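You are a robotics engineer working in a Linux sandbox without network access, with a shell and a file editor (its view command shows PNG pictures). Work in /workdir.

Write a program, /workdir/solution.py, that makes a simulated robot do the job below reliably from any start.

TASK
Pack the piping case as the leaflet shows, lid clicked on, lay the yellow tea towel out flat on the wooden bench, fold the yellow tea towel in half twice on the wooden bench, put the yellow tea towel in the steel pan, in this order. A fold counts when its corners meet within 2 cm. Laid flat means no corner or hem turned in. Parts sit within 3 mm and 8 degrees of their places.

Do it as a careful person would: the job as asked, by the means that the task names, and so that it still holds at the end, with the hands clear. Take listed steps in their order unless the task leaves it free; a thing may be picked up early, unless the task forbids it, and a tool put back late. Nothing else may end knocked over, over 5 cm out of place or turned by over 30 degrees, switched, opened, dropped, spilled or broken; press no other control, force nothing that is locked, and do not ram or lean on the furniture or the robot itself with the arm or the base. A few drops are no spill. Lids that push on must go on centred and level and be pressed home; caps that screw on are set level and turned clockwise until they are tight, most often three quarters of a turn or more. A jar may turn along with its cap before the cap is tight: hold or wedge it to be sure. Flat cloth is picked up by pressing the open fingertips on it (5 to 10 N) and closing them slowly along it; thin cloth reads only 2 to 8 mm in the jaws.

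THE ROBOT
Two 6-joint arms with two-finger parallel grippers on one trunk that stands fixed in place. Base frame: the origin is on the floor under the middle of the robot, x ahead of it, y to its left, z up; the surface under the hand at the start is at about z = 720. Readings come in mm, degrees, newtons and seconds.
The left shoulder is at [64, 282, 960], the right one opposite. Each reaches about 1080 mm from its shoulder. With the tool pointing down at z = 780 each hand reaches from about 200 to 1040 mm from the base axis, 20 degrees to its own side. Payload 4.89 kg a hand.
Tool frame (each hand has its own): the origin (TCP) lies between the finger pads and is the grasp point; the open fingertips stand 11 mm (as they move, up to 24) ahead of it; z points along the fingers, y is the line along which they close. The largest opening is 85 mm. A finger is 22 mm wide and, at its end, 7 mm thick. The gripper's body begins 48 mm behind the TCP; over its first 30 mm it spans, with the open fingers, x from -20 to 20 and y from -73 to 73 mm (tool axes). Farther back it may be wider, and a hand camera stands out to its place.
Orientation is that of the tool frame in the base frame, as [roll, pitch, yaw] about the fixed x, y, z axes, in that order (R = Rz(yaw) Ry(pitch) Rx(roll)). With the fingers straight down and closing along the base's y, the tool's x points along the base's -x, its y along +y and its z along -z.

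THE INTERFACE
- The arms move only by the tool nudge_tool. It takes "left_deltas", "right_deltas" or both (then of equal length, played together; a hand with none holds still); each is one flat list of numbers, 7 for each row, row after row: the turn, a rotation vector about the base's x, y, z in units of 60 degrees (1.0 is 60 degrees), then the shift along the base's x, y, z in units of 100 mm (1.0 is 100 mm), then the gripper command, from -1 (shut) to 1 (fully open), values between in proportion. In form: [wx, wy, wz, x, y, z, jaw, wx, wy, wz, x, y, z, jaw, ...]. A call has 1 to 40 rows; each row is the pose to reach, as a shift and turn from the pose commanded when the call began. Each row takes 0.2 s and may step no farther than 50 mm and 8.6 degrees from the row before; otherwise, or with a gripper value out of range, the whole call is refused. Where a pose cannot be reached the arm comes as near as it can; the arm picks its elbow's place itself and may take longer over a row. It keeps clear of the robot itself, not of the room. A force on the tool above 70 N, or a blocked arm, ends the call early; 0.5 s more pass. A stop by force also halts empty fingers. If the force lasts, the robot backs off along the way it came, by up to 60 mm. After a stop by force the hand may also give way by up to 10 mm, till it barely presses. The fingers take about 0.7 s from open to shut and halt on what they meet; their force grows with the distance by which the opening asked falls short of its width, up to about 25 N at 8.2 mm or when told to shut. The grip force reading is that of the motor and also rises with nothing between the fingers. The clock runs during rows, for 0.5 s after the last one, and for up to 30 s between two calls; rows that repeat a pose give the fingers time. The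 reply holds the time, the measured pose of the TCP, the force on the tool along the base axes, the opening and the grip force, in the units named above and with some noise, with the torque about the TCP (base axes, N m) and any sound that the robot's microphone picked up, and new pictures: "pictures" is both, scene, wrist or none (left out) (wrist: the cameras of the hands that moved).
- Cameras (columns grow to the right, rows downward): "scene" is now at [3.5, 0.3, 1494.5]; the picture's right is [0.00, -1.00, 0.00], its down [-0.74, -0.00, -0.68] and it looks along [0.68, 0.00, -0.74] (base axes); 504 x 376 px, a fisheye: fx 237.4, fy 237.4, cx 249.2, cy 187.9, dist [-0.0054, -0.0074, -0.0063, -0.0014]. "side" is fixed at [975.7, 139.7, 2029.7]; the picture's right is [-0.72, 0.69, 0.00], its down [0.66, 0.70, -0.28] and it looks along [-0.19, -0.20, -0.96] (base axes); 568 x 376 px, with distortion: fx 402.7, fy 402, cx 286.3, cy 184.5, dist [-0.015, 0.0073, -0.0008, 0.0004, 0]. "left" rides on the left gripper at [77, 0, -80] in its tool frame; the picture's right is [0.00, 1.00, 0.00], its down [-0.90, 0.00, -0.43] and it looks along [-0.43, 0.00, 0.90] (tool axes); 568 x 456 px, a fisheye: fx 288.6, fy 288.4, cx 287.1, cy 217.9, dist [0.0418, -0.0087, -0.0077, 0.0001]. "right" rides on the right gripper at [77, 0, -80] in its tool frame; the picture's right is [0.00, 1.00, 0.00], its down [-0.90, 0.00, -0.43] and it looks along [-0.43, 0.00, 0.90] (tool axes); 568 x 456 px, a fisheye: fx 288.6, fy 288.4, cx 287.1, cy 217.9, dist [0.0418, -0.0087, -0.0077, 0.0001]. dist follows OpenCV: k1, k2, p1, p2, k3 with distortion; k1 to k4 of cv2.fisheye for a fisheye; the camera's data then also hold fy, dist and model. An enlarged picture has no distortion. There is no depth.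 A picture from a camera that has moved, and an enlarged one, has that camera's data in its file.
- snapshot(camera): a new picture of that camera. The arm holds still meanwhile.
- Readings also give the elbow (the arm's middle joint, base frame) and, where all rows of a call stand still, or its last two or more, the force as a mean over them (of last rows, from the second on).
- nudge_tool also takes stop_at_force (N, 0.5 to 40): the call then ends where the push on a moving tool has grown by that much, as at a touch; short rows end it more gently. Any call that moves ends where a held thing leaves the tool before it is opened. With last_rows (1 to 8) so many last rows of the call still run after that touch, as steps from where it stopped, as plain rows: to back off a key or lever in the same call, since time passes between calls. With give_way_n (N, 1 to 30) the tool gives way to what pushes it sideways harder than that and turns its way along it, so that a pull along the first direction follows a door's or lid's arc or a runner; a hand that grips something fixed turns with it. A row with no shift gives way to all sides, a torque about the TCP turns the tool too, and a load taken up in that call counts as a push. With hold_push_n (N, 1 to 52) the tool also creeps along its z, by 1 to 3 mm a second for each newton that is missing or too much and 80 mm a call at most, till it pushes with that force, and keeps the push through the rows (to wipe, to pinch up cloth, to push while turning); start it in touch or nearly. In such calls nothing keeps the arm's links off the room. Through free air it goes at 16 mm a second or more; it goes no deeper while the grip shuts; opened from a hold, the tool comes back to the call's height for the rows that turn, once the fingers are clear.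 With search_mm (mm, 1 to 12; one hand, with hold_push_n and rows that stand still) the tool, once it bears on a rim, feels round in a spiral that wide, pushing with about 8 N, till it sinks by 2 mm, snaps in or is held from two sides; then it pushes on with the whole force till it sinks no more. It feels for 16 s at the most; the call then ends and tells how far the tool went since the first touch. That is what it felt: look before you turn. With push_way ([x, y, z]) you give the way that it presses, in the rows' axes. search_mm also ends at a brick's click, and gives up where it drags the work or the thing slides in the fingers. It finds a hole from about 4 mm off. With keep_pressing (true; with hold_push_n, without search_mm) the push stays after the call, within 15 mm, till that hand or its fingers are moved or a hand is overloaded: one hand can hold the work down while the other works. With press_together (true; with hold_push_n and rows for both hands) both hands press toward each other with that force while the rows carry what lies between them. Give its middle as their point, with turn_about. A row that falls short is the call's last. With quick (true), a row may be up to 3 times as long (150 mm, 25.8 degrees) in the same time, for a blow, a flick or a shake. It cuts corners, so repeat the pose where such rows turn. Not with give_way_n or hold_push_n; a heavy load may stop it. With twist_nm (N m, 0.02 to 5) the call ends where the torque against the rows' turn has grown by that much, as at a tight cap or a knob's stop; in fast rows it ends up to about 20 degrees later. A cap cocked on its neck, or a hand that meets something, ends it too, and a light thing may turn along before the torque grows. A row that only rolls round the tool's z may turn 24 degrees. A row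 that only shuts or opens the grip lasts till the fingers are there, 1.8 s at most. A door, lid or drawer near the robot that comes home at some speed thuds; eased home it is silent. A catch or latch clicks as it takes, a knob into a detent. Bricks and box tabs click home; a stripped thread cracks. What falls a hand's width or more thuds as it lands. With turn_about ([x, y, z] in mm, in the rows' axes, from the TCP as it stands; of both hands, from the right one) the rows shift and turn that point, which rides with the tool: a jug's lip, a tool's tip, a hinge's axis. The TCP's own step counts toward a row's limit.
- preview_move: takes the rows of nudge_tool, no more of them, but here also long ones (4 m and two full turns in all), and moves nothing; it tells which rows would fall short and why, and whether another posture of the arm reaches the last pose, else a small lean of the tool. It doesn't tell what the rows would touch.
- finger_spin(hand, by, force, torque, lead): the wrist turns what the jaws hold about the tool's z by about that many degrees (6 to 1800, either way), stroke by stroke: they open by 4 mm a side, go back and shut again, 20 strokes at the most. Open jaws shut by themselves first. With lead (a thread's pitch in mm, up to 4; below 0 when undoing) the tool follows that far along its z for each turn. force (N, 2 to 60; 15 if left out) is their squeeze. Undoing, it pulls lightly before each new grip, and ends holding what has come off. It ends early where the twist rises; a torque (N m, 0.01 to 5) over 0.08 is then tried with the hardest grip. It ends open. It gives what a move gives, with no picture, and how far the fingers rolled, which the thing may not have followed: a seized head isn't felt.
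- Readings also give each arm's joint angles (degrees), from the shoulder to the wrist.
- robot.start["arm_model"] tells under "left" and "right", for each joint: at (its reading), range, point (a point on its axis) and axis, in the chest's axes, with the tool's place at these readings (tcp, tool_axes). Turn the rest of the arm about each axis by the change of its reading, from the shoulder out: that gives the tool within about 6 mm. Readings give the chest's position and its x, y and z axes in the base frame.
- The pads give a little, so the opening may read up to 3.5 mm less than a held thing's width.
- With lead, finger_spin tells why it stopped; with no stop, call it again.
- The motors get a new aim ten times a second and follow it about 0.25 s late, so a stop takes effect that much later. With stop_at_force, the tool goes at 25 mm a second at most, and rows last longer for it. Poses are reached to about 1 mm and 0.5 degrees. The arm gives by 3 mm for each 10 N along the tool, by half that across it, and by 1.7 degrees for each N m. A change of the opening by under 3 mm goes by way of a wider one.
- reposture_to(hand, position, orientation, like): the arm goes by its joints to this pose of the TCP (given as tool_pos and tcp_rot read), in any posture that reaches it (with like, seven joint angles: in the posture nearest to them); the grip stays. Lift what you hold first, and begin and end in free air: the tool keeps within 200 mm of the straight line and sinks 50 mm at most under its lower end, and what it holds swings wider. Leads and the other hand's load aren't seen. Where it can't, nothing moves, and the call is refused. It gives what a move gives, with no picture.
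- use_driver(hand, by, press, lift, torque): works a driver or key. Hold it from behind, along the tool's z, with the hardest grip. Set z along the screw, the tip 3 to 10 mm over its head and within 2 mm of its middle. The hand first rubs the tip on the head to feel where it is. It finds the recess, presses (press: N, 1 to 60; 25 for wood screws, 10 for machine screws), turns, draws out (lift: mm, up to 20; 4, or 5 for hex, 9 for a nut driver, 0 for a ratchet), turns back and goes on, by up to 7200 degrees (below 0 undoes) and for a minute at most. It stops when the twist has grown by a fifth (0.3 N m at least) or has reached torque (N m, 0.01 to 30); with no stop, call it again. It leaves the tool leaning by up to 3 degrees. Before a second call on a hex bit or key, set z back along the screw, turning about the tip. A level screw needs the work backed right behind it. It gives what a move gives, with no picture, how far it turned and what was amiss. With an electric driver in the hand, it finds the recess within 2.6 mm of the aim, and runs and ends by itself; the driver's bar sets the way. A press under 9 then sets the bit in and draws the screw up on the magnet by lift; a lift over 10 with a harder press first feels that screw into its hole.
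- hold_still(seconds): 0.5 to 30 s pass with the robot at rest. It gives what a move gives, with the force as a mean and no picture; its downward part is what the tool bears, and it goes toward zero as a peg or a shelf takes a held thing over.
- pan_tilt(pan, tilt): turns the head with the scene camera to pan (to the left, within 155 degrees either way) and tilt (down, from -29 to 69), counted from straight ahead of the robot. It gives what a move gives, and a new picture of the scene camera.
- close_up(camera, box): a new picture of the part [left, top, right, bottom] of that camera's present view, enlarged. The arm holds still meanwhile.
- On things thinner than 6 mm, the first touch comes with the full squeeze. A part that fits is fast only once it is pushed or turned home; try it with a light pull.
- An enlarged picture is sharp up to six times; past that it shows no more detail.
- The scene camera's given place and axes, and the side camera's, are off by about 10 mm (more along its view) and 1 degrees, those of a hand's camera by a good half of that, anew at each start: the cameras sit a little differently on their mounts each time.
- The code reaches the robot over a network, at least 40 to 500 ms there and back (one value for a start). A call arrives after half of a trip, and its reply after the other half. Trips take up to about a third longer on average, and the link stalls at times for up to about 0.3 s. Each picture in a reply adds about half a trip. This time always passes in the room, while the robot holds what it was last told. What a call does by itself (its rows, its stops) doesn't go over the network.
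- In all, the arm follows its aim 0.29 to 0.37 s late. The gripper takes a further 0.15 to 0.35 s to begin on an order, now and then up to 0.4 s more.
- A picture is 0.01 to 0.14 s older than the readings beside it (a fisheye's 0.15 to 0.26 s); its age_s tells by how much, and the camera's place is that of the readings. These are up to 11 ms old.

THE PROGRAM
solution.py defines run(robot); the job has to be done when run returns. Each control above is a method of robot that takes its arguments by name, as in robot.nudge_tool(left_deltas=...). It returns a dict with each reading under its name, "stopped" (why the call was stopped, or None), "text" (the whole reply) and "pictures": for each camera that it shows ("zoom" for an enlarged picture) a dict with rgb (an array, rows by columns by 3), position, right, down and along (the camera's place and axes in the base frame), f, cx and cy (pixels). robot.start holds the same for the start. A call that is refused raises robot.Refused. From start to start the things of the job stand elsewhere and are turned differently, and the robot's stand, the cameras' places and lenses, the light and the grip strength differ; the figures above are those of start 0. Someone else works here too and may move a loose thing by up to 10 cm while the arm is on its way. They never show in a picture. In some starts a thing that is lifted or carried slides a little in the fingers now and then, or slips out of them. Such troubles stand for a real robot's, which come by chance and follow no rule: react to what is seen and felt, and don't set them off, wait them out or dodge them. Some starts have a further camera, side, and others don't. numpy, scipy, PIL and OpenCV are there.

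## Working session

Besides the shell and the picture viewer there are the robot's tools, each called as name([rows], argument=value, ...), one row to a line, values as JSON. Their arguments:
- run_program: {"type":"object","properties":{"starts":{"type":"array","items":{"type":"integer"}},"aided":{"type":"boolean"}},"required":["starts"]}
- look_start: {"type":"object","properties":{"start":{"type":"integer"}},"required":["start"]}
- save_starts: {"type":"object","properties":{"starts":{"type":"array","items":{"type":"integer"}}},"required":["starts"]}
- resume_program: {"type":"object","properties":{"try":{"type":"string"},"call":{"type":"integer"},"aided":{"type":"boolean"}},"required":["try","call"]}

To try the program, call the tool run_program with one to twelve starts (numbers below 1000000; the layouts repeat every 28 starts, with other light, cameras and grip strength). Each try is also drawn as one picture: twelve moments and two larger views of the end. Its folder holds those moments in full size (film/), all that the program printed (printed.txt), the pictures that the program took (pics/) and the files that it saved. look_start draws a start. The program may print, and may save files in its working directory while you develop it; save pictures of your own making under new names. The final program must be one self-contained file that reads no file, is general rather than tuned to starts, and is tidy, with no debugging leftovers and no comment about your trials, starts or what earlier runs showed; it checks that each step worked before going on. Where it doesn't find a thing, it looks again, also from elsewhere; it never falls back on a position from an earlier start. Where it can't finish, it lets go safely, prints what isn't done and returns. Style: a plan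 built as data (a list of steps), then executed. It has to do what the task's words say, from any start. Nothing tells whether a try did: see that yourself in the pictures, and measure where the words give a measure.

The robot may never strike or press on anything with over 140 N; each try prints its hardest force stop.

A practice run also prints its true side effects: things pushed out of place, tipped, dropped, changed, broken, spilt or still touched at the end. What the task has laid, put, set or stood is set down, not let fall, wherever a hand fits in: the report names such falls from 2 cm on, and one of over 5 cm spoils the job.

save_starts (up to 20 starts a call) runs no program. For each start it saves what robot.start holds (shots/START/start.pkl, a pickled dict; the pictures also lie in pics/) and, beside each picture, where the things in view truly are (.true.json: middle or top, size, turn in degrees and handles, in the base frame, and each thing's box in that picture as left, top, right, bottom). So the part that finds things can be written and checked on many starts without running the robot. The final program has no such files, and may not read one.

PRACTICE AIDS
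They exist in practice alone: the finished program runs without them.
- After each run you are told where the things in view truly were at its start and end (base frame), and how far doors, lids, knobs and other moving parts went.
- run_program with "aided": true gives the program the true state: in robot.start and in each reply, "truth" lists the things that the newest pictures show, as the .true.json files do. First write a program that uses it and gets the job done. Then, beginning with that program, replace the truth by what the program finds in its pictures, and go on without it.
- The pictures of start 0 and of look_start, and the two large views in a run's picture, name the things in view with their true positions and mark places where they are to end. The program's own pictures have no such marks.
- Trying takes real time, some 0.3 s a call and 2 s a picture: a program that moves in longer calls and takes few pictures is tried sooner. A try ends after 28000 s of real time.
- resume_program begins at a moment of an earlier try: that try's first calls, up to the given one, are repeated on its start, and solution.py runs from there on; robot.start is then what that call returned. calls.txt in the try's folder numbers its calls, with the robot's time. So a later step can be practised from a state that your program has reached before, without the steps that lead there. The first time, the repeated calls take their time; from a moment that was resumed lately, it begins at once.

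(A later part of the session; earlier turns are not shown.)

```bash
cd /workdir && cat src/j_hands.py src/z_plan.py
```

```text
# ---------------------------------------------------------------- handling cloth

class ClothHands:
    """Looks at the towel, pinches it up, carries it and lays it down."""

    def __init__(self, rig, scene):
        self.rig, self.scene, self.planner = rig, scene, Planner(rig)
        self.holding, self.pinched = {}, {}

    @property
    def cloth(self):
        return self.scene.things["towel"]

    def watch(self, place=None):
        """The towel's outline. While a hand holds the towel, one picture of the given place has to do."""
        rig, views, cloth = self.rig, [], None
        place = self.cloth.middle if place is None else place
        for _ in range(1 if self.holding else 3):
            view = rig.look_at(place, 330.0 if self.holding else 440.0, [hand for hand in HANDS if hand not in self.holding], aim=12.0)
            views += [view] if view else []
            cloth = self.scene.find_towel(views) if views else None
            if cloth is None or cloth.sure.mean() > 0.995:
                break
            place = (cloth.middle + cloth.outline[~cloth.sure].mean(0)) / 2
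        if cloth is None and not self.holding:
            cloth = self.scene.find_towel(self.scene.overview())
        if cloth is None:
            raise Missed("the towel is not in sight")
        if self.scene.is_closed:
            self.scene.find_pan(views, 0.7, self.scene.things["pan"].pose.p)
            self.scene.follow_closed_case(views)
        return cloth

    def placements(self, taken, needed, wanted, turn_step, cell):
        """Frames on the bench, spread evenly, in which the `needed` rectangle is free: each with a cost that is low
        where the `wanted` one has room to spare. A rectangle is given as where it begins and ends along x, and its width."""
        def rim(begin, end, width):
            corners = np.array([[begin, -width / 2, 0], [end, -width / 2, 0], [end, width / 2, 0], [begin, width / 2, 0]])
            return np.vstack([np.linspace(a, b, 6, endpoint=False) for a, b in zip(corners, np.roll(corners, -1, 0))])

        bench, found = self.scene.bench, {}
        places = np.array([(back - BENCH[0] / 2, left, 0) for back in range(14, 470, 8) for left in range(-440, 441, 8)], float)
        origins = bench.pose.to_base(places) * [1, 1, 0] + UP * self.scene.floor
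        for yaw in bench.yaw + np.arange(0, 360, turn_step):
            axes = level_frame(np.zeros(3), yaw)
            usable = np.flatnonzero(taken.plan_distance(origins[:, None] + axes.to_base(rim(*needed))).min(1) > 4)
            spare = taken.plan_distance(origins[usable, None] + axes.to_base(rim(*wanted)))
            costs = np.clip(24 - spare.min(1), 0, 30) + 0.8 * np.clip(-spare, 0, 80).mean(1)
            for cost, k in sorted(zip(costs, usable), key=lambda entry: entry[0]):
                found.setdefault((yaw, *((places[k, :2] + [BENCH[0] / 2, cell / 2]) // cell)), (level_frame(origins[k], yaw), cost))
        return list(found.values())

    def run_in_over_edge(self, frame, width):
        """How far short of this frame hanging cloth is clear of the bench's front edge; None if that is no way to it."""
        back = self.scene.bench.pose.to_local(frame.to_base([[0, -width / 2, 0], [0, width / 2, 0]]))[:, 0] + BENCH[0] / 2
        outward = frame.r[:, 0] @ self.scene.bench.pose.r[:, 0]
        return (back.max() + 40) / outward if outward > 0.93 and back.min() < 60 else None

    # ---- pinching

    def touch_down(self, hand, tool, opening):
        """Lowers the open fingertips till they bear; tells at which height the tool then is."""
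        rig = self.rig
        rig.move({hand: [tool.shifted(UP * 18)]}, 30.0, opening, settle=1)
        rig.move({hand: [tool.shifted(UP * -8)]}, 4.0, stop_at_force=4.0)
        return rig.pose(hand).p[2]

    def nip(self, hand, tool, opening, force):
        """Presses the open fingertips on the cloth and closes them slowly; tells how thick the cloth between them is."""
        rig = self.rig
        tool = Pose(at_height(tool.p, self.touch_down(hand, tool, opening)), tool.r)
        rig.play({hand: [(tool, width) for width in (opening, *np.linspace(opening, 8, int(opening / 6)))]}, **pressing(force))
        rig.jaws([hand], 0.0, **pressing(force))
        for _ in range(3):
            if rig.squeeze(hand) < 17:
                rig.play({hand: [(rig.pose(hand).shifted(UP * 1.5), 3.5)]})
                rig.jaws([hand], 0.0)
        return rig.width(hand)

    def smooth_out(self, hand, opening, creep=np.zeros(3)):
        """Opens the fingers while they bear on the cloth, which spreads the ridge that they have made."""
        rig = self.rig
        with contextlib.suppress(Dropped):
            rig.move({hand: [rig.pose(hand).shifted(UP * -14)]}, 3.0, stop_at_force=2.5)
            rig.play({hand: [(rig.pose(hand).shifted(creep * share), opening * share) for share in np.linspace(0, 1.2, 10).clip(0, 1)]},
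                     **pressing(3.5))
        rig.jaws([hand], opening)

    def displacement(self, hand, around, radius):
        """How far the towel's outline near a point has moved since it was last watched."""
        sheet = Sheet.around(at_height(around, self.cloth.middle[2]), (2 * radius + 40,) * 2, 2.0)
        newer = Cloth.find(self.scene.without([self.rig.look(hand)], "leaflet", "case", "lid"), sheet)
        shift = newer and self.cloth.shift_to(newer, sheet.frame.p, radius)
        if shift is None:
            raise Displaced("the towel is not where it was")
        return shift

    def hover(self, hand, scheme):
        """Brings the hand over its pinch and makes sure that the towel is still there; tells the tool's pose for the pinch."""
        aim, tool = scheme.pinches[hand], scheme.lifting[hand][0]
        try:
            self.rig.travel(hand, tool.shifted(UP * HOVER), opening=aim.opening, settle=1)
        except Blocked:
            self.planner.refused[hand].append(tool)
            raise
        if scheme.at_corners:
            return tool.shifted(self.displacement(hand, aim.point + heading(aim.yaw) * 20, 65.0))
        if not self.holding and np.linalg.norm(self.displacement(hand, aim.point, 230.0)) > 9:
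            raise Displaced("the towel is not where it was")
        return tool

    def pinch(self, hand, aim, tool):
        """Pinches the cloth up from above; tells whether the fingers hold it."""
        rig, (least, most), harder, deeper = self.rig, aim.thickness, 0, 0
        for attempts_left in (3, 2, 1, 0):
            opening, width = aim.opening + 4 * harder, 0.0
            with contextlib.suppress(Dropped):
                width = self.nip(hand, tool.shifted(heading(aim.yaw) * -deeper), opening, aim.force + 1.4 * min(harder, 2))
                log('  PINCH',hand,3-attempts_left,width,rig.squeeze(hand),harder,aim.force)
            if width > (least if attempts_left else HELD_WIDTH) and (width < most or attempts_left < 2):
                return True
            harder, deeper = harder + (1 if width < most else -1), deeper + 4 * (width < ONE_LAYER[0])
            if rig.width(hand) > HELD_WIDTH:
                self.smooth_out(hand, opening)
            rig.jaws([hand], rig.width(hand) + 8, wait=1)
            rig.shift(hand, UP * 25, speed=15.0)
        return False

    def gather(self, hand, aim, tool):
        """Sweeps the edges of a stack of layers against the finger that pins it, and lifts them a little;
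        tells whether the fingers hold them all. If they do not, the stack is let down again."""
        def pose(width, height=None):
            axes = turn(np.cross(UP, aim.anchor), -min(math.degrees(math.atan(5 / (width + 7))), 12)) @ tool.r
            point = tool.advanced(finger_reach(aim.opening)).p + aim.anchor * (aim.opening - width) / 2 - axes[:, 2] * finger_reach(width)
            return Pose(at_height(point, height or point[2]), axes)

        rig, widths = self.rig, np.linspace(aim.opening, 12, int(aim.opening / 6))
        height = self.touch_down(hand, pose(aim.opening), aim.opening)
        rig.play({hand: [(pose(width, height), width) for width in (aim.opening, *widths)]}, **pressing(aim.force))
        rig.jaws([hand], 0.0, **pressing(aim.force))
        shut = rig.pose(hand)
        log('  GATHER',hand,rig.width(hand),rig.squeeze(hand))
        with contextlib.suppress(Dropped):
            rig.move({hand: [shut.shifted(UP * 20), shut.shifted(UP * 55 + aim.anchor * 12)]}, 12.0, settle=2)
            if self.holds_all(hand, aim):
                return True
            rig.move({hand: [shut.shifted(UP * 20), shut.shifted(UP * 3)]}, 12.0)
        rig.jaws([hand], RELEASE_OPENING, over=3)
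        return False

    def holds_all(self, hand, aim):
        """Whether the bench is bare where the corner of the stack lay that the hand has just lifted."""
        view = self.rig.look(hand)
        across, along = np.meshgrid(np.arange(13 - aim.opening / 2, aim.opening / 2 - 14), np.arange(-45.0, 25.0))
        strip = aim.point + across[..., None] * aim.anchor + along[..., None] * heading(aim.yaw)
        covered = np.mean(view.sample(yellow_cloth(view).astype(np.float32), view.project(strip)) > 0.5)
        log('  BARE',round(covered,3),self.rig.width(hand))
        return self.rig.width(hand) > aim.thickness[0] and covered < 0.03

    def take(self, hand, scheme):
        aim = scheme.pinches[hand]
        if not (self.pinch if aim.anchor is None else self.gather)(hand, aim, self.hover(hand, scheme)):
            self.rig.rise([hand], self.scene.floor + 110)
            raise Missed("the fingers do not get hold of the towel")
        self.holding[hand], self.pinched[hand] = scheme.flips[hand], aim.point

    def check_holds(self):
        if any(self.rig.width(hand) < HELD_WIDTH for hand in self.holding):
            raise Dropped("the towel has left the fingers")

    def smooth_corner(self, hand, onward):
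        """Lets go of a corner that has come down on the free bench, and strokes it out."""
        rig = self.rig
        aim = Aim.of(rig.pose(hand), self.holding[hand])
        for creep in np.outer([1, 0.6, 0], onward * 32 + heading(aim.yaw) * 5) if aim.point[2] < self.scene.floor + 22 else ():
            ends = [rig.pose(hand).shifted(creep)]
            if self.scene.taken().plan_distance(aim.point + creep + onward * 26) > 0 and rig.arms[hand].fits(ends)[0] \
                    and rig.clearance(hand, ends, RELEASE_OPENING, ignore=Planner.IGNORED)[0] > 7:
                log('  SMOOTH',hand,round(np.linalg.norm(creep)))
                return self.smooth_out(hand, RELEASE_OPENING, creep)

    def release(self, hands, scheme=None):
        """Lets go, in the way that the scheme just followed calls for."""
        rig, lay = self.rig, scheme and scheme.lay
        for hand in hands if lay and lay.hem_leads else ():
            self.smooth_corner(hand, lay.frame.r[:, 0])
        rig.jaws(hands, lay.opening if lay else RELEASE_OPENING, over=3, wait=1)
        self.holding = {hand: flip for hand, flip in self.holding.items() if hand not in hands}
        if lay and lay.lean:
            rig.move(scheme.leaving, 8.0)
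        rig.rise(hands, max(self.scene.floor + 120, *(rig.pose(hand).p[2] + 30 for hand in hands)))

    # ---- carrying

    @property
    def span(self):
        return dist(*(self.rig.fingertips(hand) for hand in HANDS))

    def stretch(self, longest):
        """Moves the hands apart till the cloth between them is taut."""
        rig, apart = self.rig, unit(self.rig.fingertips("left") - self.rig.fingertips("right"))
        goals = {}
        for hand, side in zip(HANDS, (1, -1)):
            poses = [rig.pose(hand).shifted(apart * side * by) for by in np.linspace(0, max(longest - self.span, 10) / 2, 12)]
            usable = rig.arms[hand].fits(poses) & (rig.clearance(hand, poses, ignore=Planner.IGNORED) > 12)
            goals[hand] = [poses[int(np.argmin(np.append(usable[1:], False)))]]
        with contextlib.suppress(OutOfReach):
            rig.move(goals, 2.5, stop_at_force=2.5)

    def replan(self, schemes, middle, taut):
        """The first of the schemes from where the hands are now, or else the best of the others that holds the cloth alike.
        Once the cloth is taut, its span tells which of them fit it: a pleat may shorten it, but it hardly stretches."""
        def misfit(scheme):
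            return max(scheme.hang.span - span, 3 * (span - scheme.hang.span))

        first, measured = schemes[0], taut and len(self.holding) == 2
        span = self.span if measured else first.hang.span
        alike = [replace(scheme, pinches={}) for scheme in schemes if scheme.hang.sides == first.hang.sides]
        limit = min(map(misfit, alike)) + 1
        for slack in (2 + 2 * first.hang.loose, 28):
            fitting = [replace(scheme, hang=scheme.hang.spanning(span - slack)) if measured else scheme
                       for scheme in alike if misfit(scheme) < limit]
            scheme = misfit(first) < limit and self.planner.work_out(fitting[0], middle, self.holding)
            scheme = scheme or self.planner.choose(fitting, middle, self.holding)
            if scheme:
                return scheme
        raise Blocked("there is no way to lay the towel down")

    def lift(self, schemes, middle, speed, spares=()):
        """Takes the towel up, over `middle`, by the best of these schemes, and tells which that is.
        The `spares` are for the case that it turns out to hang otherwise than thought."""
        rig = self.rig
        scheme = self.planner.choose(schemes, middle, self.holding)
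        if scheme is None:
            raise Unreachable("the hands have no way to take the towel")
        log('SCHEME',round(scheme.cost),{h:(np.round(a.point).astype(int).tolist(),round(a.yaw)) for h,a in scheme.pinches.items()},np.round(self.scene.bench.pose.to_local(scheme.lay.frame.p)[:2]+[347,0]),round(wrap(bearing(scheme.lay.frame.r[:,0])-self.scene.bench.yaw)),'edge' if scheme.lay.over_edge else '',scheme.lay.height,round(scheme.hang.span),{h[0]:[round(tilt_of(-q.r[:,2])) for q in scheme.lifting[h]+scheme.laying[h]] for h in scheme.lifting})
        for hand in set(HANDS) - set(scheme.lifting):
            rig.park(hand)
        for hand in scheme.pinches:
            self.take(hand, scheme)
        if scheme.pinches:
            scheme = self.replan([scheme, *schemes], middle, not scheme.hang.loose)
        rig.move(scheme.lifting, speed, settle=2)
        if scheme.hang.loose:
            self.check_holds()
            self.stretch(max(option.hang.span for option in [scheme, *spares]) + 34)
            log('  span',round(self.span),'expected',round(scheme.hang.span))
            log('PEEK','taut')
            scheme = self.replan([scheme, *schemes, *spares], np.mean([rig.fingertips(hand) for hand in HANDS], 0), True)
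            rig.move(scheme.lifting, speed, settle=1)
        self.check_holds()
        return scheme

    def lay(self, scheme, speed):
        self.rig.move(scheme.laying, speed, settle=1)
        log('PEEK','laid' if len(self.holding)==2 and scheme.lay.height<40 else '')
        self.check_holds()
# ---------------------------------------------------------------- the plan

@dataclass
class Step:
    """One step of the job. If it fails, the plan goes on from the step named `again_from`, or ends if there is none."""

    name: str
    action: object
    again_from: str = None


def build_plan(rig, scene, spreader):
    packer, folder = Packer(rig, scene, spreader.uncover), Folder(spreader.hands)
    lay_flat = "lay the towel out flat"
    return [
        Step("find the things of the job", scene.survey),
        *(Step(f"put the {colour} tip on its peg", functools.partial(packer.pack_tip, colour)) for colour in COLOURS),
        Step("click the lid on", Closer(rig, scene).close),
        Step(lay_flat, spreader.lay_flat),
        Step("fold the towel in half", folder.fold_once, again_from=lay_flat),
        Step("fold the towel in half again", folder.fold_twice, again_from=lay_flat),
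        Step("put the towel in the pan", folder.put_in_pan, again_from=lay_flat),
    ]


def execute(plan, let_go, restarts=7):
    """Runs the steps in their order; returns those that are not done."""
    names, index = [step.name for step in plan], 0
    while index < len(plan):
        step = plan[index]
        log('=====',step.name)
        try:
            step.action()
            index += 1
        except Failed as trouble:
            print(f"Could not {step.name}: {trouble}.")
            log('FAILED',repr(trouble))
            with contextlib.suppress(Failed):
                let_go()
            if step.again_from is None or restarts == 0:
                break
            index, restarts = names.index(step.again_from), restarts - 1
    return names[index:]


def run(robot):
    rig = Rig(robot)
    scene = Scene(rig)
    spreader = Spreader(ClothHands(rig, scene))
    left_undone = execute(build_plan(rig, scene, spreader), spreader.let_go)
    for hand in HANDS * 2:
        with contextlib.suppress(Failed):
            if not rig.is_empty(hand):
                rig.set_down(hand)
            rig.park(hand)
    print("Not done: " + "; ".join(left_undone) + "." if left_undone else "The job is done.")
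```

```bash
cd /workdir && cat src/k_towel.py
```

```text
# ---------------------------------------------------------------- the towel

LENGTH, WIDTH = 410.0, 311.0
DIAGONAL = math.hypot(LENGTH, WIDTH)
PINCH_OPENING = 48.0
HEM_INSET, EDGE_INSET, TIP_INSET = 38.0, 22.0, 37.0


def hem_hangs(hem, holder=None):
    """The ways in which the towel can hang from a hem; a `holder` has its corner by the tip."""
    return [replace(hang, holds={hand: (left, ridge / 2 if hand == holder else ridge) for hand, (left, ridge) in hang.holds.items()})
            for hang in Hang.pairs(hem - 2 * EDGE_INSET + (2 if holder else 10), 90, LENGTH + WIDTH - hem - HEM_INSET - 12, loose=True)]


def corner_hang(hand):
    return Hang({hand: (0.0, 0.0)}, DIAGONAL - TIP_INSET)


def corner_pinch(point, yaw, end=0):
    """The pinch at a corner that points toward `yaw`. Its ridge runs out to the corner's tip, or else
    along the hem of which the corner is the left (1) or the right (-1) end."""
    ridge, inset = yaw + 45 * end, EDGE_INSET if end else TIP_INSET
    return Aim(level_frame(point, ridge).to_base([-inset, end * HEM_INSET, -1]), ridge, PINCH_OPENING, True,
               thickness=ONE_LAYER, may_skew=True)


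def corner_aim(cloth, corner, end=0):
    """The same, as near to the corner as both fingertips are on the cloth."""
    for deeper in range(0, 41, 4):
        aim = corner_pinch(corner.point - heading(corner.yaw) * deeper, corner.yaw, end)
        if cloth.plan_distance(aim.point + np.outer([-1, 1], heading(aim.yaw + 90)) * (PINCH_OPENING / 2 + 3)).max() < -2:
            break
    return aim


def fold_pinches(frame, width):
    """The stations at which two hands can pinch the two ends of a fold that runs along the frame's y."""
    return [hang.station(frame, PINCH_OPENING, True) for hang in Hang.pairs(width - 2 * EDGE_INSET, 90, 0.0)]


def side_lengths(corners):
    return np.linalg.norm(corners - np.roll(corners, -1, 0), axis=1)


def long_side_first(corners):
    sides = side_lengths(corners)
    return np.roll(corners, int(sides[::2].sum() < sides[1::2].sum()), 0)


class Spreader:
    """Lays the towel out flat.

    Hung from one corner and drawn out, it shows the opposite corner; laid down from these two, it shows the other two.
    Laid down from the ends of a hem it comes out nearly flat, and laid down once more from the other hem, quite flat.
    """

    SPEED = 36.0

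    def __init__(self, hands):
        self.hands, self.scene = hands, hands.scene
        self.taken = self.last_lay = None
        self.was_flat = False

    # ---- where it can be laid

    def hem_schemes(self, hem, holder=None):
        """The ways to lay it from the ends of a hem of this length: wholly on the free bench, where it can be folded,
        or, as a step on the way, with at least the half that trails there."""
        hands, depth, schemes = self.hands, LENGTH + WIDTH - hem, []
        for frame, cost in hands.placements(self.taken, (0, depth, hem), (0, depth, hem), 7.5, 45):
            run_in = hands.run_in_over_edge(frame, hem)
            lay = Lay(frame, 2 * cost + (0 if run_in else 30), run_in or 55.0, 7.0, bool(run_in), hem_leads=True)
            sequels = fold_pinches(lay.at(depth / 2, turned=90 * (hem == LENGTH)), WIDTH)
            schemes += [Scheme(0.0, {}, hang, lay, sequels) for hang in hem_hangs(hem, holder)]
        surcharge = 400 if self.last_lay and self.last_lay.height > 10 else 130
        for frame, cost in hands.placements(self.taken, (-25, 0.65 * depth, hem - 30), (-25, 0.65 * depth, hem), 22.5, 70):
            run_in = hands.run_in_over_edge(frame, hem)
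            farthest = max(ahead for ahead in np.linspace(0.6 * depth, depth, 12) if ahead < 0.62 * depth
                           or self.scene.on_bench(5)(frame.to_base([[ahead, -hem / 2, 0], [ahead, hem / 2, 0]])).all())
            lay = Lay(frame, cost + surcharge, run_in or 55.0, 20.0, bool(run_in), hem_leads=True, farthest=farthest)
            schemes += [Scheme(0.0, {}, hang, lay, []) for hang in hem_hangs(hem, holder)]
        return hands.planner.rank(schemes)

    def schemes_for_hem(self, schemes, right, left, holder=None):
        """These schemes for the hem between two corners, or between a corner and the aim of a hand that holds on."""
        outward, found = bearing(left.point - right.point) - 90, []
        corners = {end: corner for end, corner in ((-1, right), (1, left)) if isinstance(corner, Corner)}
        aims = {end: corner_aim(self.hands.cloth, corner, end) for end, corner in corners.items()}
        for scheme in schemes:
            pinches = {hand: aims[side] for hand, side in scheme.hang.sides.items() if side in aims}
            swing = abs(wrap(bearing(scheme.lay.frame.r[:, 0]) - outward))
            if swing < 125 and holder not in pinches:
                found.append(replace(scheme, cost=0.2 * swing + 30 * sum(corner.flaw for corner in corners.values()), pinches=pinches))
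        return found

    def drawing_schemes(self, hand):
        """The ways to draw it out from one corner so that the other hand can take the corner that trails."""
        schemes, hang = [], corner_hang(hand)
        for frame, cost in self.hands.placements(self.taken, (-85, 190, 170), (-115, 330, 230), 30, 70):
            lay = Lay(frame, cost, 95.0, 130.0)
            trailing = corner_pinch(frame.p, bearing(-frame.r[:, 0]))
            aslant = abs(wrap(bearing(frame.r[:, 0]) - self.scene.bench.yaw - (90 if hand == "left" else -90)))
            if aslant < 125:
                schemes.append(Scheme(0.25 * aslant, {}, hang, lay, [{**lay.stations(hang)[-1], other(hand): trailing}]))
        return schemes

    def diagonal_schemes(self):
        """The ways to lay it from two opposite corners so that, with one of them still held, the other hand can take another."""
        schemes, (holder,), hang = [], self.hands.holding, Hang.pairs(DIAGONAL - 2 * TIP_INSET, 90, 232.0, loose=True)[0]
        side = hang.sides[holder]
        for frame, cost in self.hands.placements(self.taken, (-40, 130, 300), (-40, 200, 420), 15, 80):
            run_in, aslant = self.hands.run_in_over_edge(frame, 140), abs(wrap(bearing(frame.r[:, 0]) - self.scene.bench.yaw))
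            for height in (45.0, 120.0) if aslant < 65 else ():
                lay = Lay(frame, cost + 0.15 * height + (0 if run_in else 40), run_in + 25 if run_in else 70.0, height, bool(run_in))
                for end, surcharge in ((side, 0.0), (-side, 250.0)):
                    apex = corner_pinch(lay.at(0, 70 * end).p, bearing(-frame.r[:, 0]), side)
                    schemes.append(Scheme(surcharge, {}, hang, lay, [{holder: lay.stations(hang)[-1][holder], other(holder): apex}]))
        return schemes

    # ---- the passes

    def carry(self, schemes, middle, spares=()):
        scheme = self.hands.lift([replace(scheme, at_corners=True) for scheme in schemes], middle, self.SPEED, spares)
        self.hands.lay(scheme, self.SPEED)
        return scheme

    def lift_by_corner(self, cloth, schemes, height):
        """Lifts the towel by the corner that looks best, or else by its middle; `schemes` holds those of each hand."""
        corners = sorted(cloth.corners(), key=lambda corner: 5 * min(corner.flaw, 4) - dist(corner.point, cloth.middle))
        log('CORNERS',[(np.round(c.point[:2]).astype(int).tolist(),round(c.yaw),round(c.flaw,1)) for c in corners])
        corners += [Corner(cloth.middle + heading(yaw) * TIP_INSET, yaw, np.inf) for yaw in (0, 90)]
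        schemes = {hand: self.hands.planner.rank(schemes(hand))[:20] for hand in HANDS}
        for corner in corners:
            with contextlib.suppress(Unreachable):
                return self.hands.lift([replace(scheme, pinches={hand: corner_aim(cloth, corner)}, at_corners=True) for hand in HANDS
                                        for scheme in schemes[hand]], at_height(cloth.middle, self.scene.floor + height), self.SPEED)
        raise Unreachable("the towel is not within reach")

    def lay_by_diagonal(self, drawn):
        """Takes the end that trails in the free hand and lays the towel down from both."""
        hands, (holder,) = self.hands, self.hands.holding
        cloth = hands.watch(drawn.lay.at(30).p)
        corners = [corner for corner in cloth.corners() if heading(corner.yaw) @ drawn.lay.frame.r[:, 0] < 0.2]
        log('ENDS',[(np.round(drawn.lay.frame.to_local(c.point)[:2]).astype(int).tolist(),round(c.flaw,1)) for c in corners])
        if not corners:
            raise Missed("the towel's trailing end is not in sight")
        aim = corner_aim(cloth, max(corners, key=lambda corner: dist(corner.point, hands.rig.fingertips(holder))))
        middle = at_height((aim.point + hands.rig.fingertips(holder)) / 2, self.scene.floor + 230)
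        return self.carry([replace(scheme, pinches={other(holder): aim}) for scheme in self.diagonal_schemes()], middle)

    def lay_by_next_corner(self, laid):
        """After a diagonal lay, with one hand holding on: the other takes the corner of the upper flap, and they lay the towel down."""
        hands, (holder,) = self.hands, self.hands.holding
        held, cloth = Aim.of(hands.rig.pose(holder), hands.holding[holder]), hands.watch(laid.lay.at(50).p)
        corners = [corner for corner in cloth.corners() if dist(corner.point, laid.lay.frame.p) < 190 and corner.flaw < 3
                   and heading(corner.yaw) @ laid.lay.frame.r[:, 0] < -0.4]
        log('NEXT',holder,[(np.round(laid.lay.frame.to_local(c.point)[:2]).astype(int).tolist(),round(c.flaw,1),round(dist(c.point,held.point)),round(1000*cloth.edge_on_top(c),1)) for c in corners])
        schemes = functools.cache(functools.partial(self.hem_schemes, holder=holder))
        for corner in sorted(corners, key=cloth.edge_on_top, reverse=True):
            likely, unlikely = sorted((WIDTH, LENGTH), key=lambda hem: abs(hem - 36 - dist(corner.point, held.point)))
            ends = (held, corner) if laid.hang.sides[holder] > 0 else (corner, held)
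            with contextlib.suppress(Unreachable):
                return self.carry(self.schemes_for_hem(schemes(likely), *ends, holder),
                                  at_height((corner.point + held.point) / 2, self.scene.floor + 280), schemes(unlikely))
        return None

    def open_out(self, cloth):
        hands, drawn = self.hands, self.lift_by_corner(cloth, self.drawing_schemes, 300.0)
        hands.lay(drawn, self.SPEED)
        for shortfall in (25, 25, 45, 70):
            (first,) = hands.holding
            laid = self.lay_by_diagonal(drawn)
            opposite = laid.hang.span > DIAGONAL - 2 * TIP_INSET - shortfall
            hands.release([other(first) if opposite else first])
            scheme = opposite and self.lay_by_next_corner(laid)
            if scheme:
                return scheme
            drawn = self.carry(self.drawing_schemes(*hands.holding), at_height(laid.lay.at(150).p, self.scene.floor + 330))
        raise Missed("the hands do not find the ends of a hem")

    def lay_by_hem(self, cloth):
        """Lays the towel down from the ends of one of its hems; None if it shows none that the hands can take."""
        corners = [corner for corner in cloth.corners() if corner.flaw < 2.0 and self.scene.on_bench(0)(corner.point)]
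        log('HEMS',[(np.round(c.point[:2]).astype(int).tolist(),round(c.yaw),round(c.flaw,1)) for c in cloth.corners()])
        laying, schemes = functools.cache(self.hem_schemes), []
        for (right, left), hem in itertools.product(itertools.permutations(corners, 2), (WIDTH, LENGTH)):
            outward, missing = bearing(left.point - right.point) - 90, hem - dist(right.point, left.point)
            if -18 < missing < 55 and max(abs(wrap(right.yaw - outward + 45)), abs(wrap(left.yaw - outward - 45))) < 28 \
                    and np.abs(cloth.plan_distance(np.linspace(right.point, left.point, 9))).max() < 30:
                held_last = 1 + heading(outward) @ self.last_lay.frame.r[:, 0] if self.last_lay else 0.0
                schemes += [replace(scheme, cost=scheme.cost + 5 * max(missing - 4, 0) + 70 * held_last)
                            for scheme in self.schemes_for_hem(laying(hem), right, left)]
        with contextlib.suppress(Unreachable):
            return schemes and self.carry(schemes, at_height(cloth.middle, self.scene.floor + 230), laying(LENGTH) + laying(WIDTH))
        return None

    def lies_flat(self, cloth, slack):
        """Whether the towel's outline is that of the whole towel, with straight sides and sharp corners, on the free bench."""
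        corners = long_side_first(cloth.quadrangle())
        rim = np.vstack([np.linspace(a, b, 16) for a, b in zip(corners, np.roll(corners, -1, 0))])
        missing, wavy = np.array([LENGTH, WIDTH] * 2) + 8 - side_lengths(corners), np.abs(cloth.plan_distance(rim)).max()
        log('FLAT?',np.round(side_lengths(corners)),'needs',np.round(missing),'blunt',round(cloth.plan_distance(corners).max()),'wavy',round(wavy),'area',round(cloth.area/LENGTH/WIDTH,3),'room',round(self.taken.plan_distance(rim).min()),round(cloth.sure.mean(),3))
        return np.abs(missing).max() < 13 + slack and wavy < 12 and self.taken.plan_distance(rim).min() > -15 and all(
            cloth.bluntness(corner, bearing(unit(corner - before) + unit(corner - after))) < 1.55
            for before, corner, after in zip(np.roll(corners, 1, 0), corners, np.roll(corners, -1, 0)))

    def let_go(self):
        """Lays down what the hands still hold."""
        hands, rig = self.hands, self.hands.rig
        for hand in sorted(hands.holding, key=rig.width):
            down = rig.fingertips(hand)[2] < self.scene.floor + 50 and self.scene.on_bench(40)(rig.fingertips(hand))
            if len(hands.holding) == 1 and not down and rig.width(hand) > HELD_WIDTH:
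                with contextlib.suppress(Failed):
                    lays = [Lay(frame, cost, 0.0, 20.0, heaped=230.0)
                            for frame, cost in hands.placements(self.scene.taken(), (-70, 200, 150), (-110, 260, 240), 30, 110)]
                    self.carry([Scheme(0.0, {}, corner_hang(hand), lay, []) for lay in lays], rig.fingertips(hand) + UP * 30)
            hands.release([hand])

    def uncover(self):
        """Lifts the towel, looks for tips where it lay, and lays it down clear of all tips."""
        scene, cloth = self.scene, self.hands.watch()
        places = [level_frame(cloth.middle + heading(yaw) * 230 + UP * 60, yaw) for yaw in range(0, 360, 30)]
        lays = [Lay(frame, 0.0, 0.0, 300.0, heaped=100.0) for frame in places if scene.bench.plan_distance(frame.p) < -40
                and min(scene.things[name].plan_distance(frame.p) for name in ("leaflet", "lid")) > 110]
        try:
            self.lift_by_corner(cloth, lambda hand: [Scheme(0.0, {}, corner_hang(hand), lay, []) for lay in lays], 520.0)
            view = self.hands.rig.look_at(cloth.middle, 380.0, [hand for hand in HANDS if hand not in self.hands.holding])
            if view:
                known = dict(scene.things)
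                scene.find_towel([view])
                scene.find_tips([view])
                scene.things.update(known)
        finally:
            self.let_go()
        self.hands.watch(scene.bench.pose.to_base([-110, 0, 0]))

    def lay_flat(self):
        """If an earlier call has ended with the towel flat, it is laid down anew even if it still is."""
        place, anew, self.last_lay = None, self.was_flat, None
        for attempt in range(14):
            try:
                cloth, self.taken = self.hands.watch(place), self.scene.taken()
                if not anew and self.lies_flat(cloth, np.clip(2 * attempt - 6, 0, 7)):
                    self.was_flat = True
                    return
                scheme, anew = self.lay_by_hem(cloth) or self.open_out(cloth), False
                self.hands.release(HANDS, scheme)
                self.last_lay, place = scheme.lay, scheme.lay.at(scheme.hang.drop / 2 + 20).p
            except (Missed, Dropped, Blocked) as trouble:
                log('TROUBLE',repr(trouble))
                self.let_go()
                place = None
        raise Failed("the towel does not lie flat")


class Folder:
    """Folds the towel by lifting it along its middle and laying it down again, and takes it to the pan."""

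    HALF, QUARTER = LENGTH / 2 + 5, WIDTH / 2 + 5
    GATHER_OPENING = 64.0

    def __init__(self, hands):
        self.hands, self.scene = hands, hands.scene
        self.hems_side = self.corners_side = None
        self.slack = 0.0

    def fold_schemes(self, cloth, lays):
        """The ways to fold the towel across its longer sides; `lays` pairs each lay with its sequels.
        Loose layers are pinched farther from their edge, and have to be thick enough in the fingers."""
        corners, layered, schemes = long_side_first(cloth.quadrangle()), self.hems_side is not None, []
        ends = np.array([corners[:2].mean(0), corners[2:].mean(0)])
        ends += [way * (EDGE_INSET + 10 * (layered and way @ self.hems_side < 0)) for way in map(unit, ends[::-1] - ends)]
        drop = side_lengths(corners)[::2].sum() / 4 - 14
        for yaw in bearing(ends[0] - ends[1]) + np.array([90, -90]):
            frame = level_frame(ends.mean(0) - UP, yaw)
            for hang, (lay, sequels) in itertools.product(Hang.pairs(dist(*ends), 90, drop), lays):
                swing = abs(wrap(bearing(lay.frame.r[:, 0]) - yaw))
                pinches = hang.station(frame, PINCH_OPENING, True)
                for aim in pinches.values() if layered else ():
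                    aim.force, aim.thickness = 11.0, TWO_LAYERS if (aim.point - frame.p) @ self.hems_side > 0 else aim.thickness
                if swing < 130:
                    schemes.append(Scheme(0.25 * swing + 0.04 * dist(lay.frame.p, frame.p), pinches, hang, lay, sequels))
        return schemes, ends.mean(0) + UP * (drop + 35)

    def lift(self, schemes_for, speed):
        """Takes the towel up; if it has been moved since it was watched, it is watched again."""
        for _ in range(2):
            with contextlib.suppress(Displaced):
                return self.hands.lift(*schemes_for(self.hands.cloth), speed)
            self.hands.watch()
        return self.hands.lift(*schemes_for(self.hands.cloth), speed)

    def fold(self, lays, speed):
        scheme = self.lift(lambda cloth: self.fold_schemes(cloth, lays), speed)
        self.hands.lay(scheme, speed)
        self.hands.release(HANDS, scheme)
        return scheme

    def check_fold(self, place, size, limit, bulging=False):
        """Layers that do not meet make the outline longer by half of what they miss, and wider by all of it. A towel that is
        `bulging` where it was gripped looks smaller than it is. Each fold that has to be done again eases the limit a little."""
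        cloth = self.hands.watch(place)
        corners = cloth.quadrangle()
        excess = np.sort(side_lengths(corners)).reshape(2, 2) - np.array(size)[:, None]
        excess = np.maximum(excess, -excess - bulging * np.array([[12], [30]])).max(1).clip(0)
        log('FOLD?',np.round(np.sort(side_lengths(corners))),np.round(cloth.plan_distance(corners),1))
        if np.hypot(*excess * [2, 1]) > limit + self.slack or cloth.plan_distance(corners).max() > 14 + 8 * bulging + self.slack:
            self.slack += 2.5
            raise Missed("the towel's corners do not meet")

    def fold_once(self):
        hands, lays, self.hems_side = self.hands, [], None
        for frame, cost in hands.placements(self.scene.taken(), (-20, self.HALF, WIDTH + 8), (-35, self.HALF + 10, WIDTH + 30), 15, 70):
            lay = Lay(frame, cost, 30.0, 6.0, lean=50.0)
            lays.append((lay, fold_pinches(lay.at(self.HALF / 2, turned=90), self.HALF - 12)))
        lay = self.fold(lays, 26.0).lay
        self.hems_side = -lay.frame.r[:, 0]
        self.check_fold(lay.at(self.HALF / 2).p, (self.HALF, WIDTH + 7), 11.5)

    def fold_twice(self):
        hands, lays = self.hands, []
        carriers = [hand for hand in HANDS if np.isfinite(hands.planner.estimate([{hand: Aim(self.scene.things["pan"].pose.p, 0.0)}]))]
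        for frame, cost in hands.placements(self.scene.taken(), (-8, self.QUARTER, self.HALF + 44), (0, self.QUARTER + 22, self.HALF + 104), 15, 50):
            run_in = hands.run_in_over_edge(frame, self.HALF)
            cost += 0.5 * abs(wrap(bearing(frame.r[:, 0]) - self.scene.bench.yaw)) if run_in else 220
            lay = Lay(frame, cost, run_in or 30.0, 9.0, bool(run_in), lean=48.0)
            lays.append((lay, [{hand: Aim(lay.at(30).p, bearing(frame.r[:, 0]), self.GATHER_OPENING, True)} for hand in carriers]))
        scheme = self.fold(lays, 18.0)
        with_hems = max(HANDS, key=lambda hand: hands.pinched[hand] @ self.hems_side)
        self.corners_side = scheme.lay.frame.r @ [-1, scheme.hang.sides[with_hems], 0]
        self.check_fold(scheme.lay.at(self.QUARTER / 2).p, (self.QUARTER, self.HALF), 20.0)

    def pan_schemes(self, cloth):
        """The ways to take all layers beside the towel's four corners, and to lay it in the pan with that end ahead."""
        corners, pan, opening, schemes = cloth.quadrangle(), self.scene.things["pan"], self.GATHER_OPENING, []
        free, *neighbours = np.roll(corners, -int(np.argmax(corners @ self.corners_side)), 0)[[0, 1, 3]]
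        short, long = sorted((corner - free for corner in neighbours), key=np.linalg.norm)
        inward = np.cross(UP, unit(short)) * np.sign(np.cross(short, long)[2])
        aim = Aim(free + unit(short) * 30 + inward * (opening / 2 - 8), bearing(-short), opening, True, inward, FOUR_LAYERS)
        far, middle = free + short + long, free + (short + long) / 2
        ahead = aim.point + inward * (opening / 2 - 6) - far
        for hand, yaw in itertools.product(HANDS, pan.yaw + np.array([90, -90])):
            turned = turn(UP, yaw - bearing(long))
            frame = level_frame(at_height(pan.pose.p + turned @ (far - middle), self.scene.floor + 4), bearing(turned @ ahead))
            hang = Hang({hand: (0.0, wrap(aim.yaw - bearing(ahead)))}, np.linalg.norm(ahead))
            schemes.append(Scheme(0.1 * abs(wrap(yaw - bearing(long))), {hand: aim}, hang, Lay(frame, 0.0, 5.0, 12.0), []))
        return schemes, middle + UP * 255

    def pan_has_moved(self, hand):
        """Looks for the pan past the towel that hangs from this hand."""
        view, pan = self.hands.rig.look(hand), self.scene.things["pan"]
        view.hidden |= cv2.dilate((yellow_cloth(view) > 0.2).astype(np.uint8), np.ones((7, 7)))
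        found = self.scene.find_pan([view], 0.55, pan.pose.p)
        log('PANMOVED?',found,np.round(self.scene.things["pan"].pose.p-pan.pose.p))
        if not found or dist(self.scene.things["pan"].pose.p, pan.pose.p) < 15:
            self.scene.things["pan"] = pan
        return self.scene.things["pan"] is not pan

    def put_in_pan(self):
        hands, scene = self.hands, self.scene
        view = hands.rig.look_at(scene.things["pan"].pose.p, 400.0)
        if not (view and scene.find_pan([view])) and not scene.find_pan(scene.overview()):
            raise Missed("the pan is not in sight")
        scheme = self.lift(self.pan_schemes, 20.0)
        (hand,) = hands.holding
        if self.pan_has_moved(hand):
            schemes = [replace(option, pinches={}) for option in self.pan_schemes(hands.cloth)[0] if hand in option.pinches]
            scheme = hands.lift(schemes, hands.rig.fingertips(hand), 20.0)
        hands.lay(scheme, 18.0)
        hands.release([hand])
        self.check_fold(at_height(scene.things["pan"].pose.p, scene.floor), (self.QUARTER, self.HALF), 24.0, bulging=True)
        log('PAN?',np.round(scene.things["pan"].pose.to_local(hands.cloth.quadrangle())[:,:2]).tolist())
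        if scene.things["pan"].plan_distance(hands.cloth.outline).max() > 10:
            raise Missed("the towel is not wholly in the pan")
```

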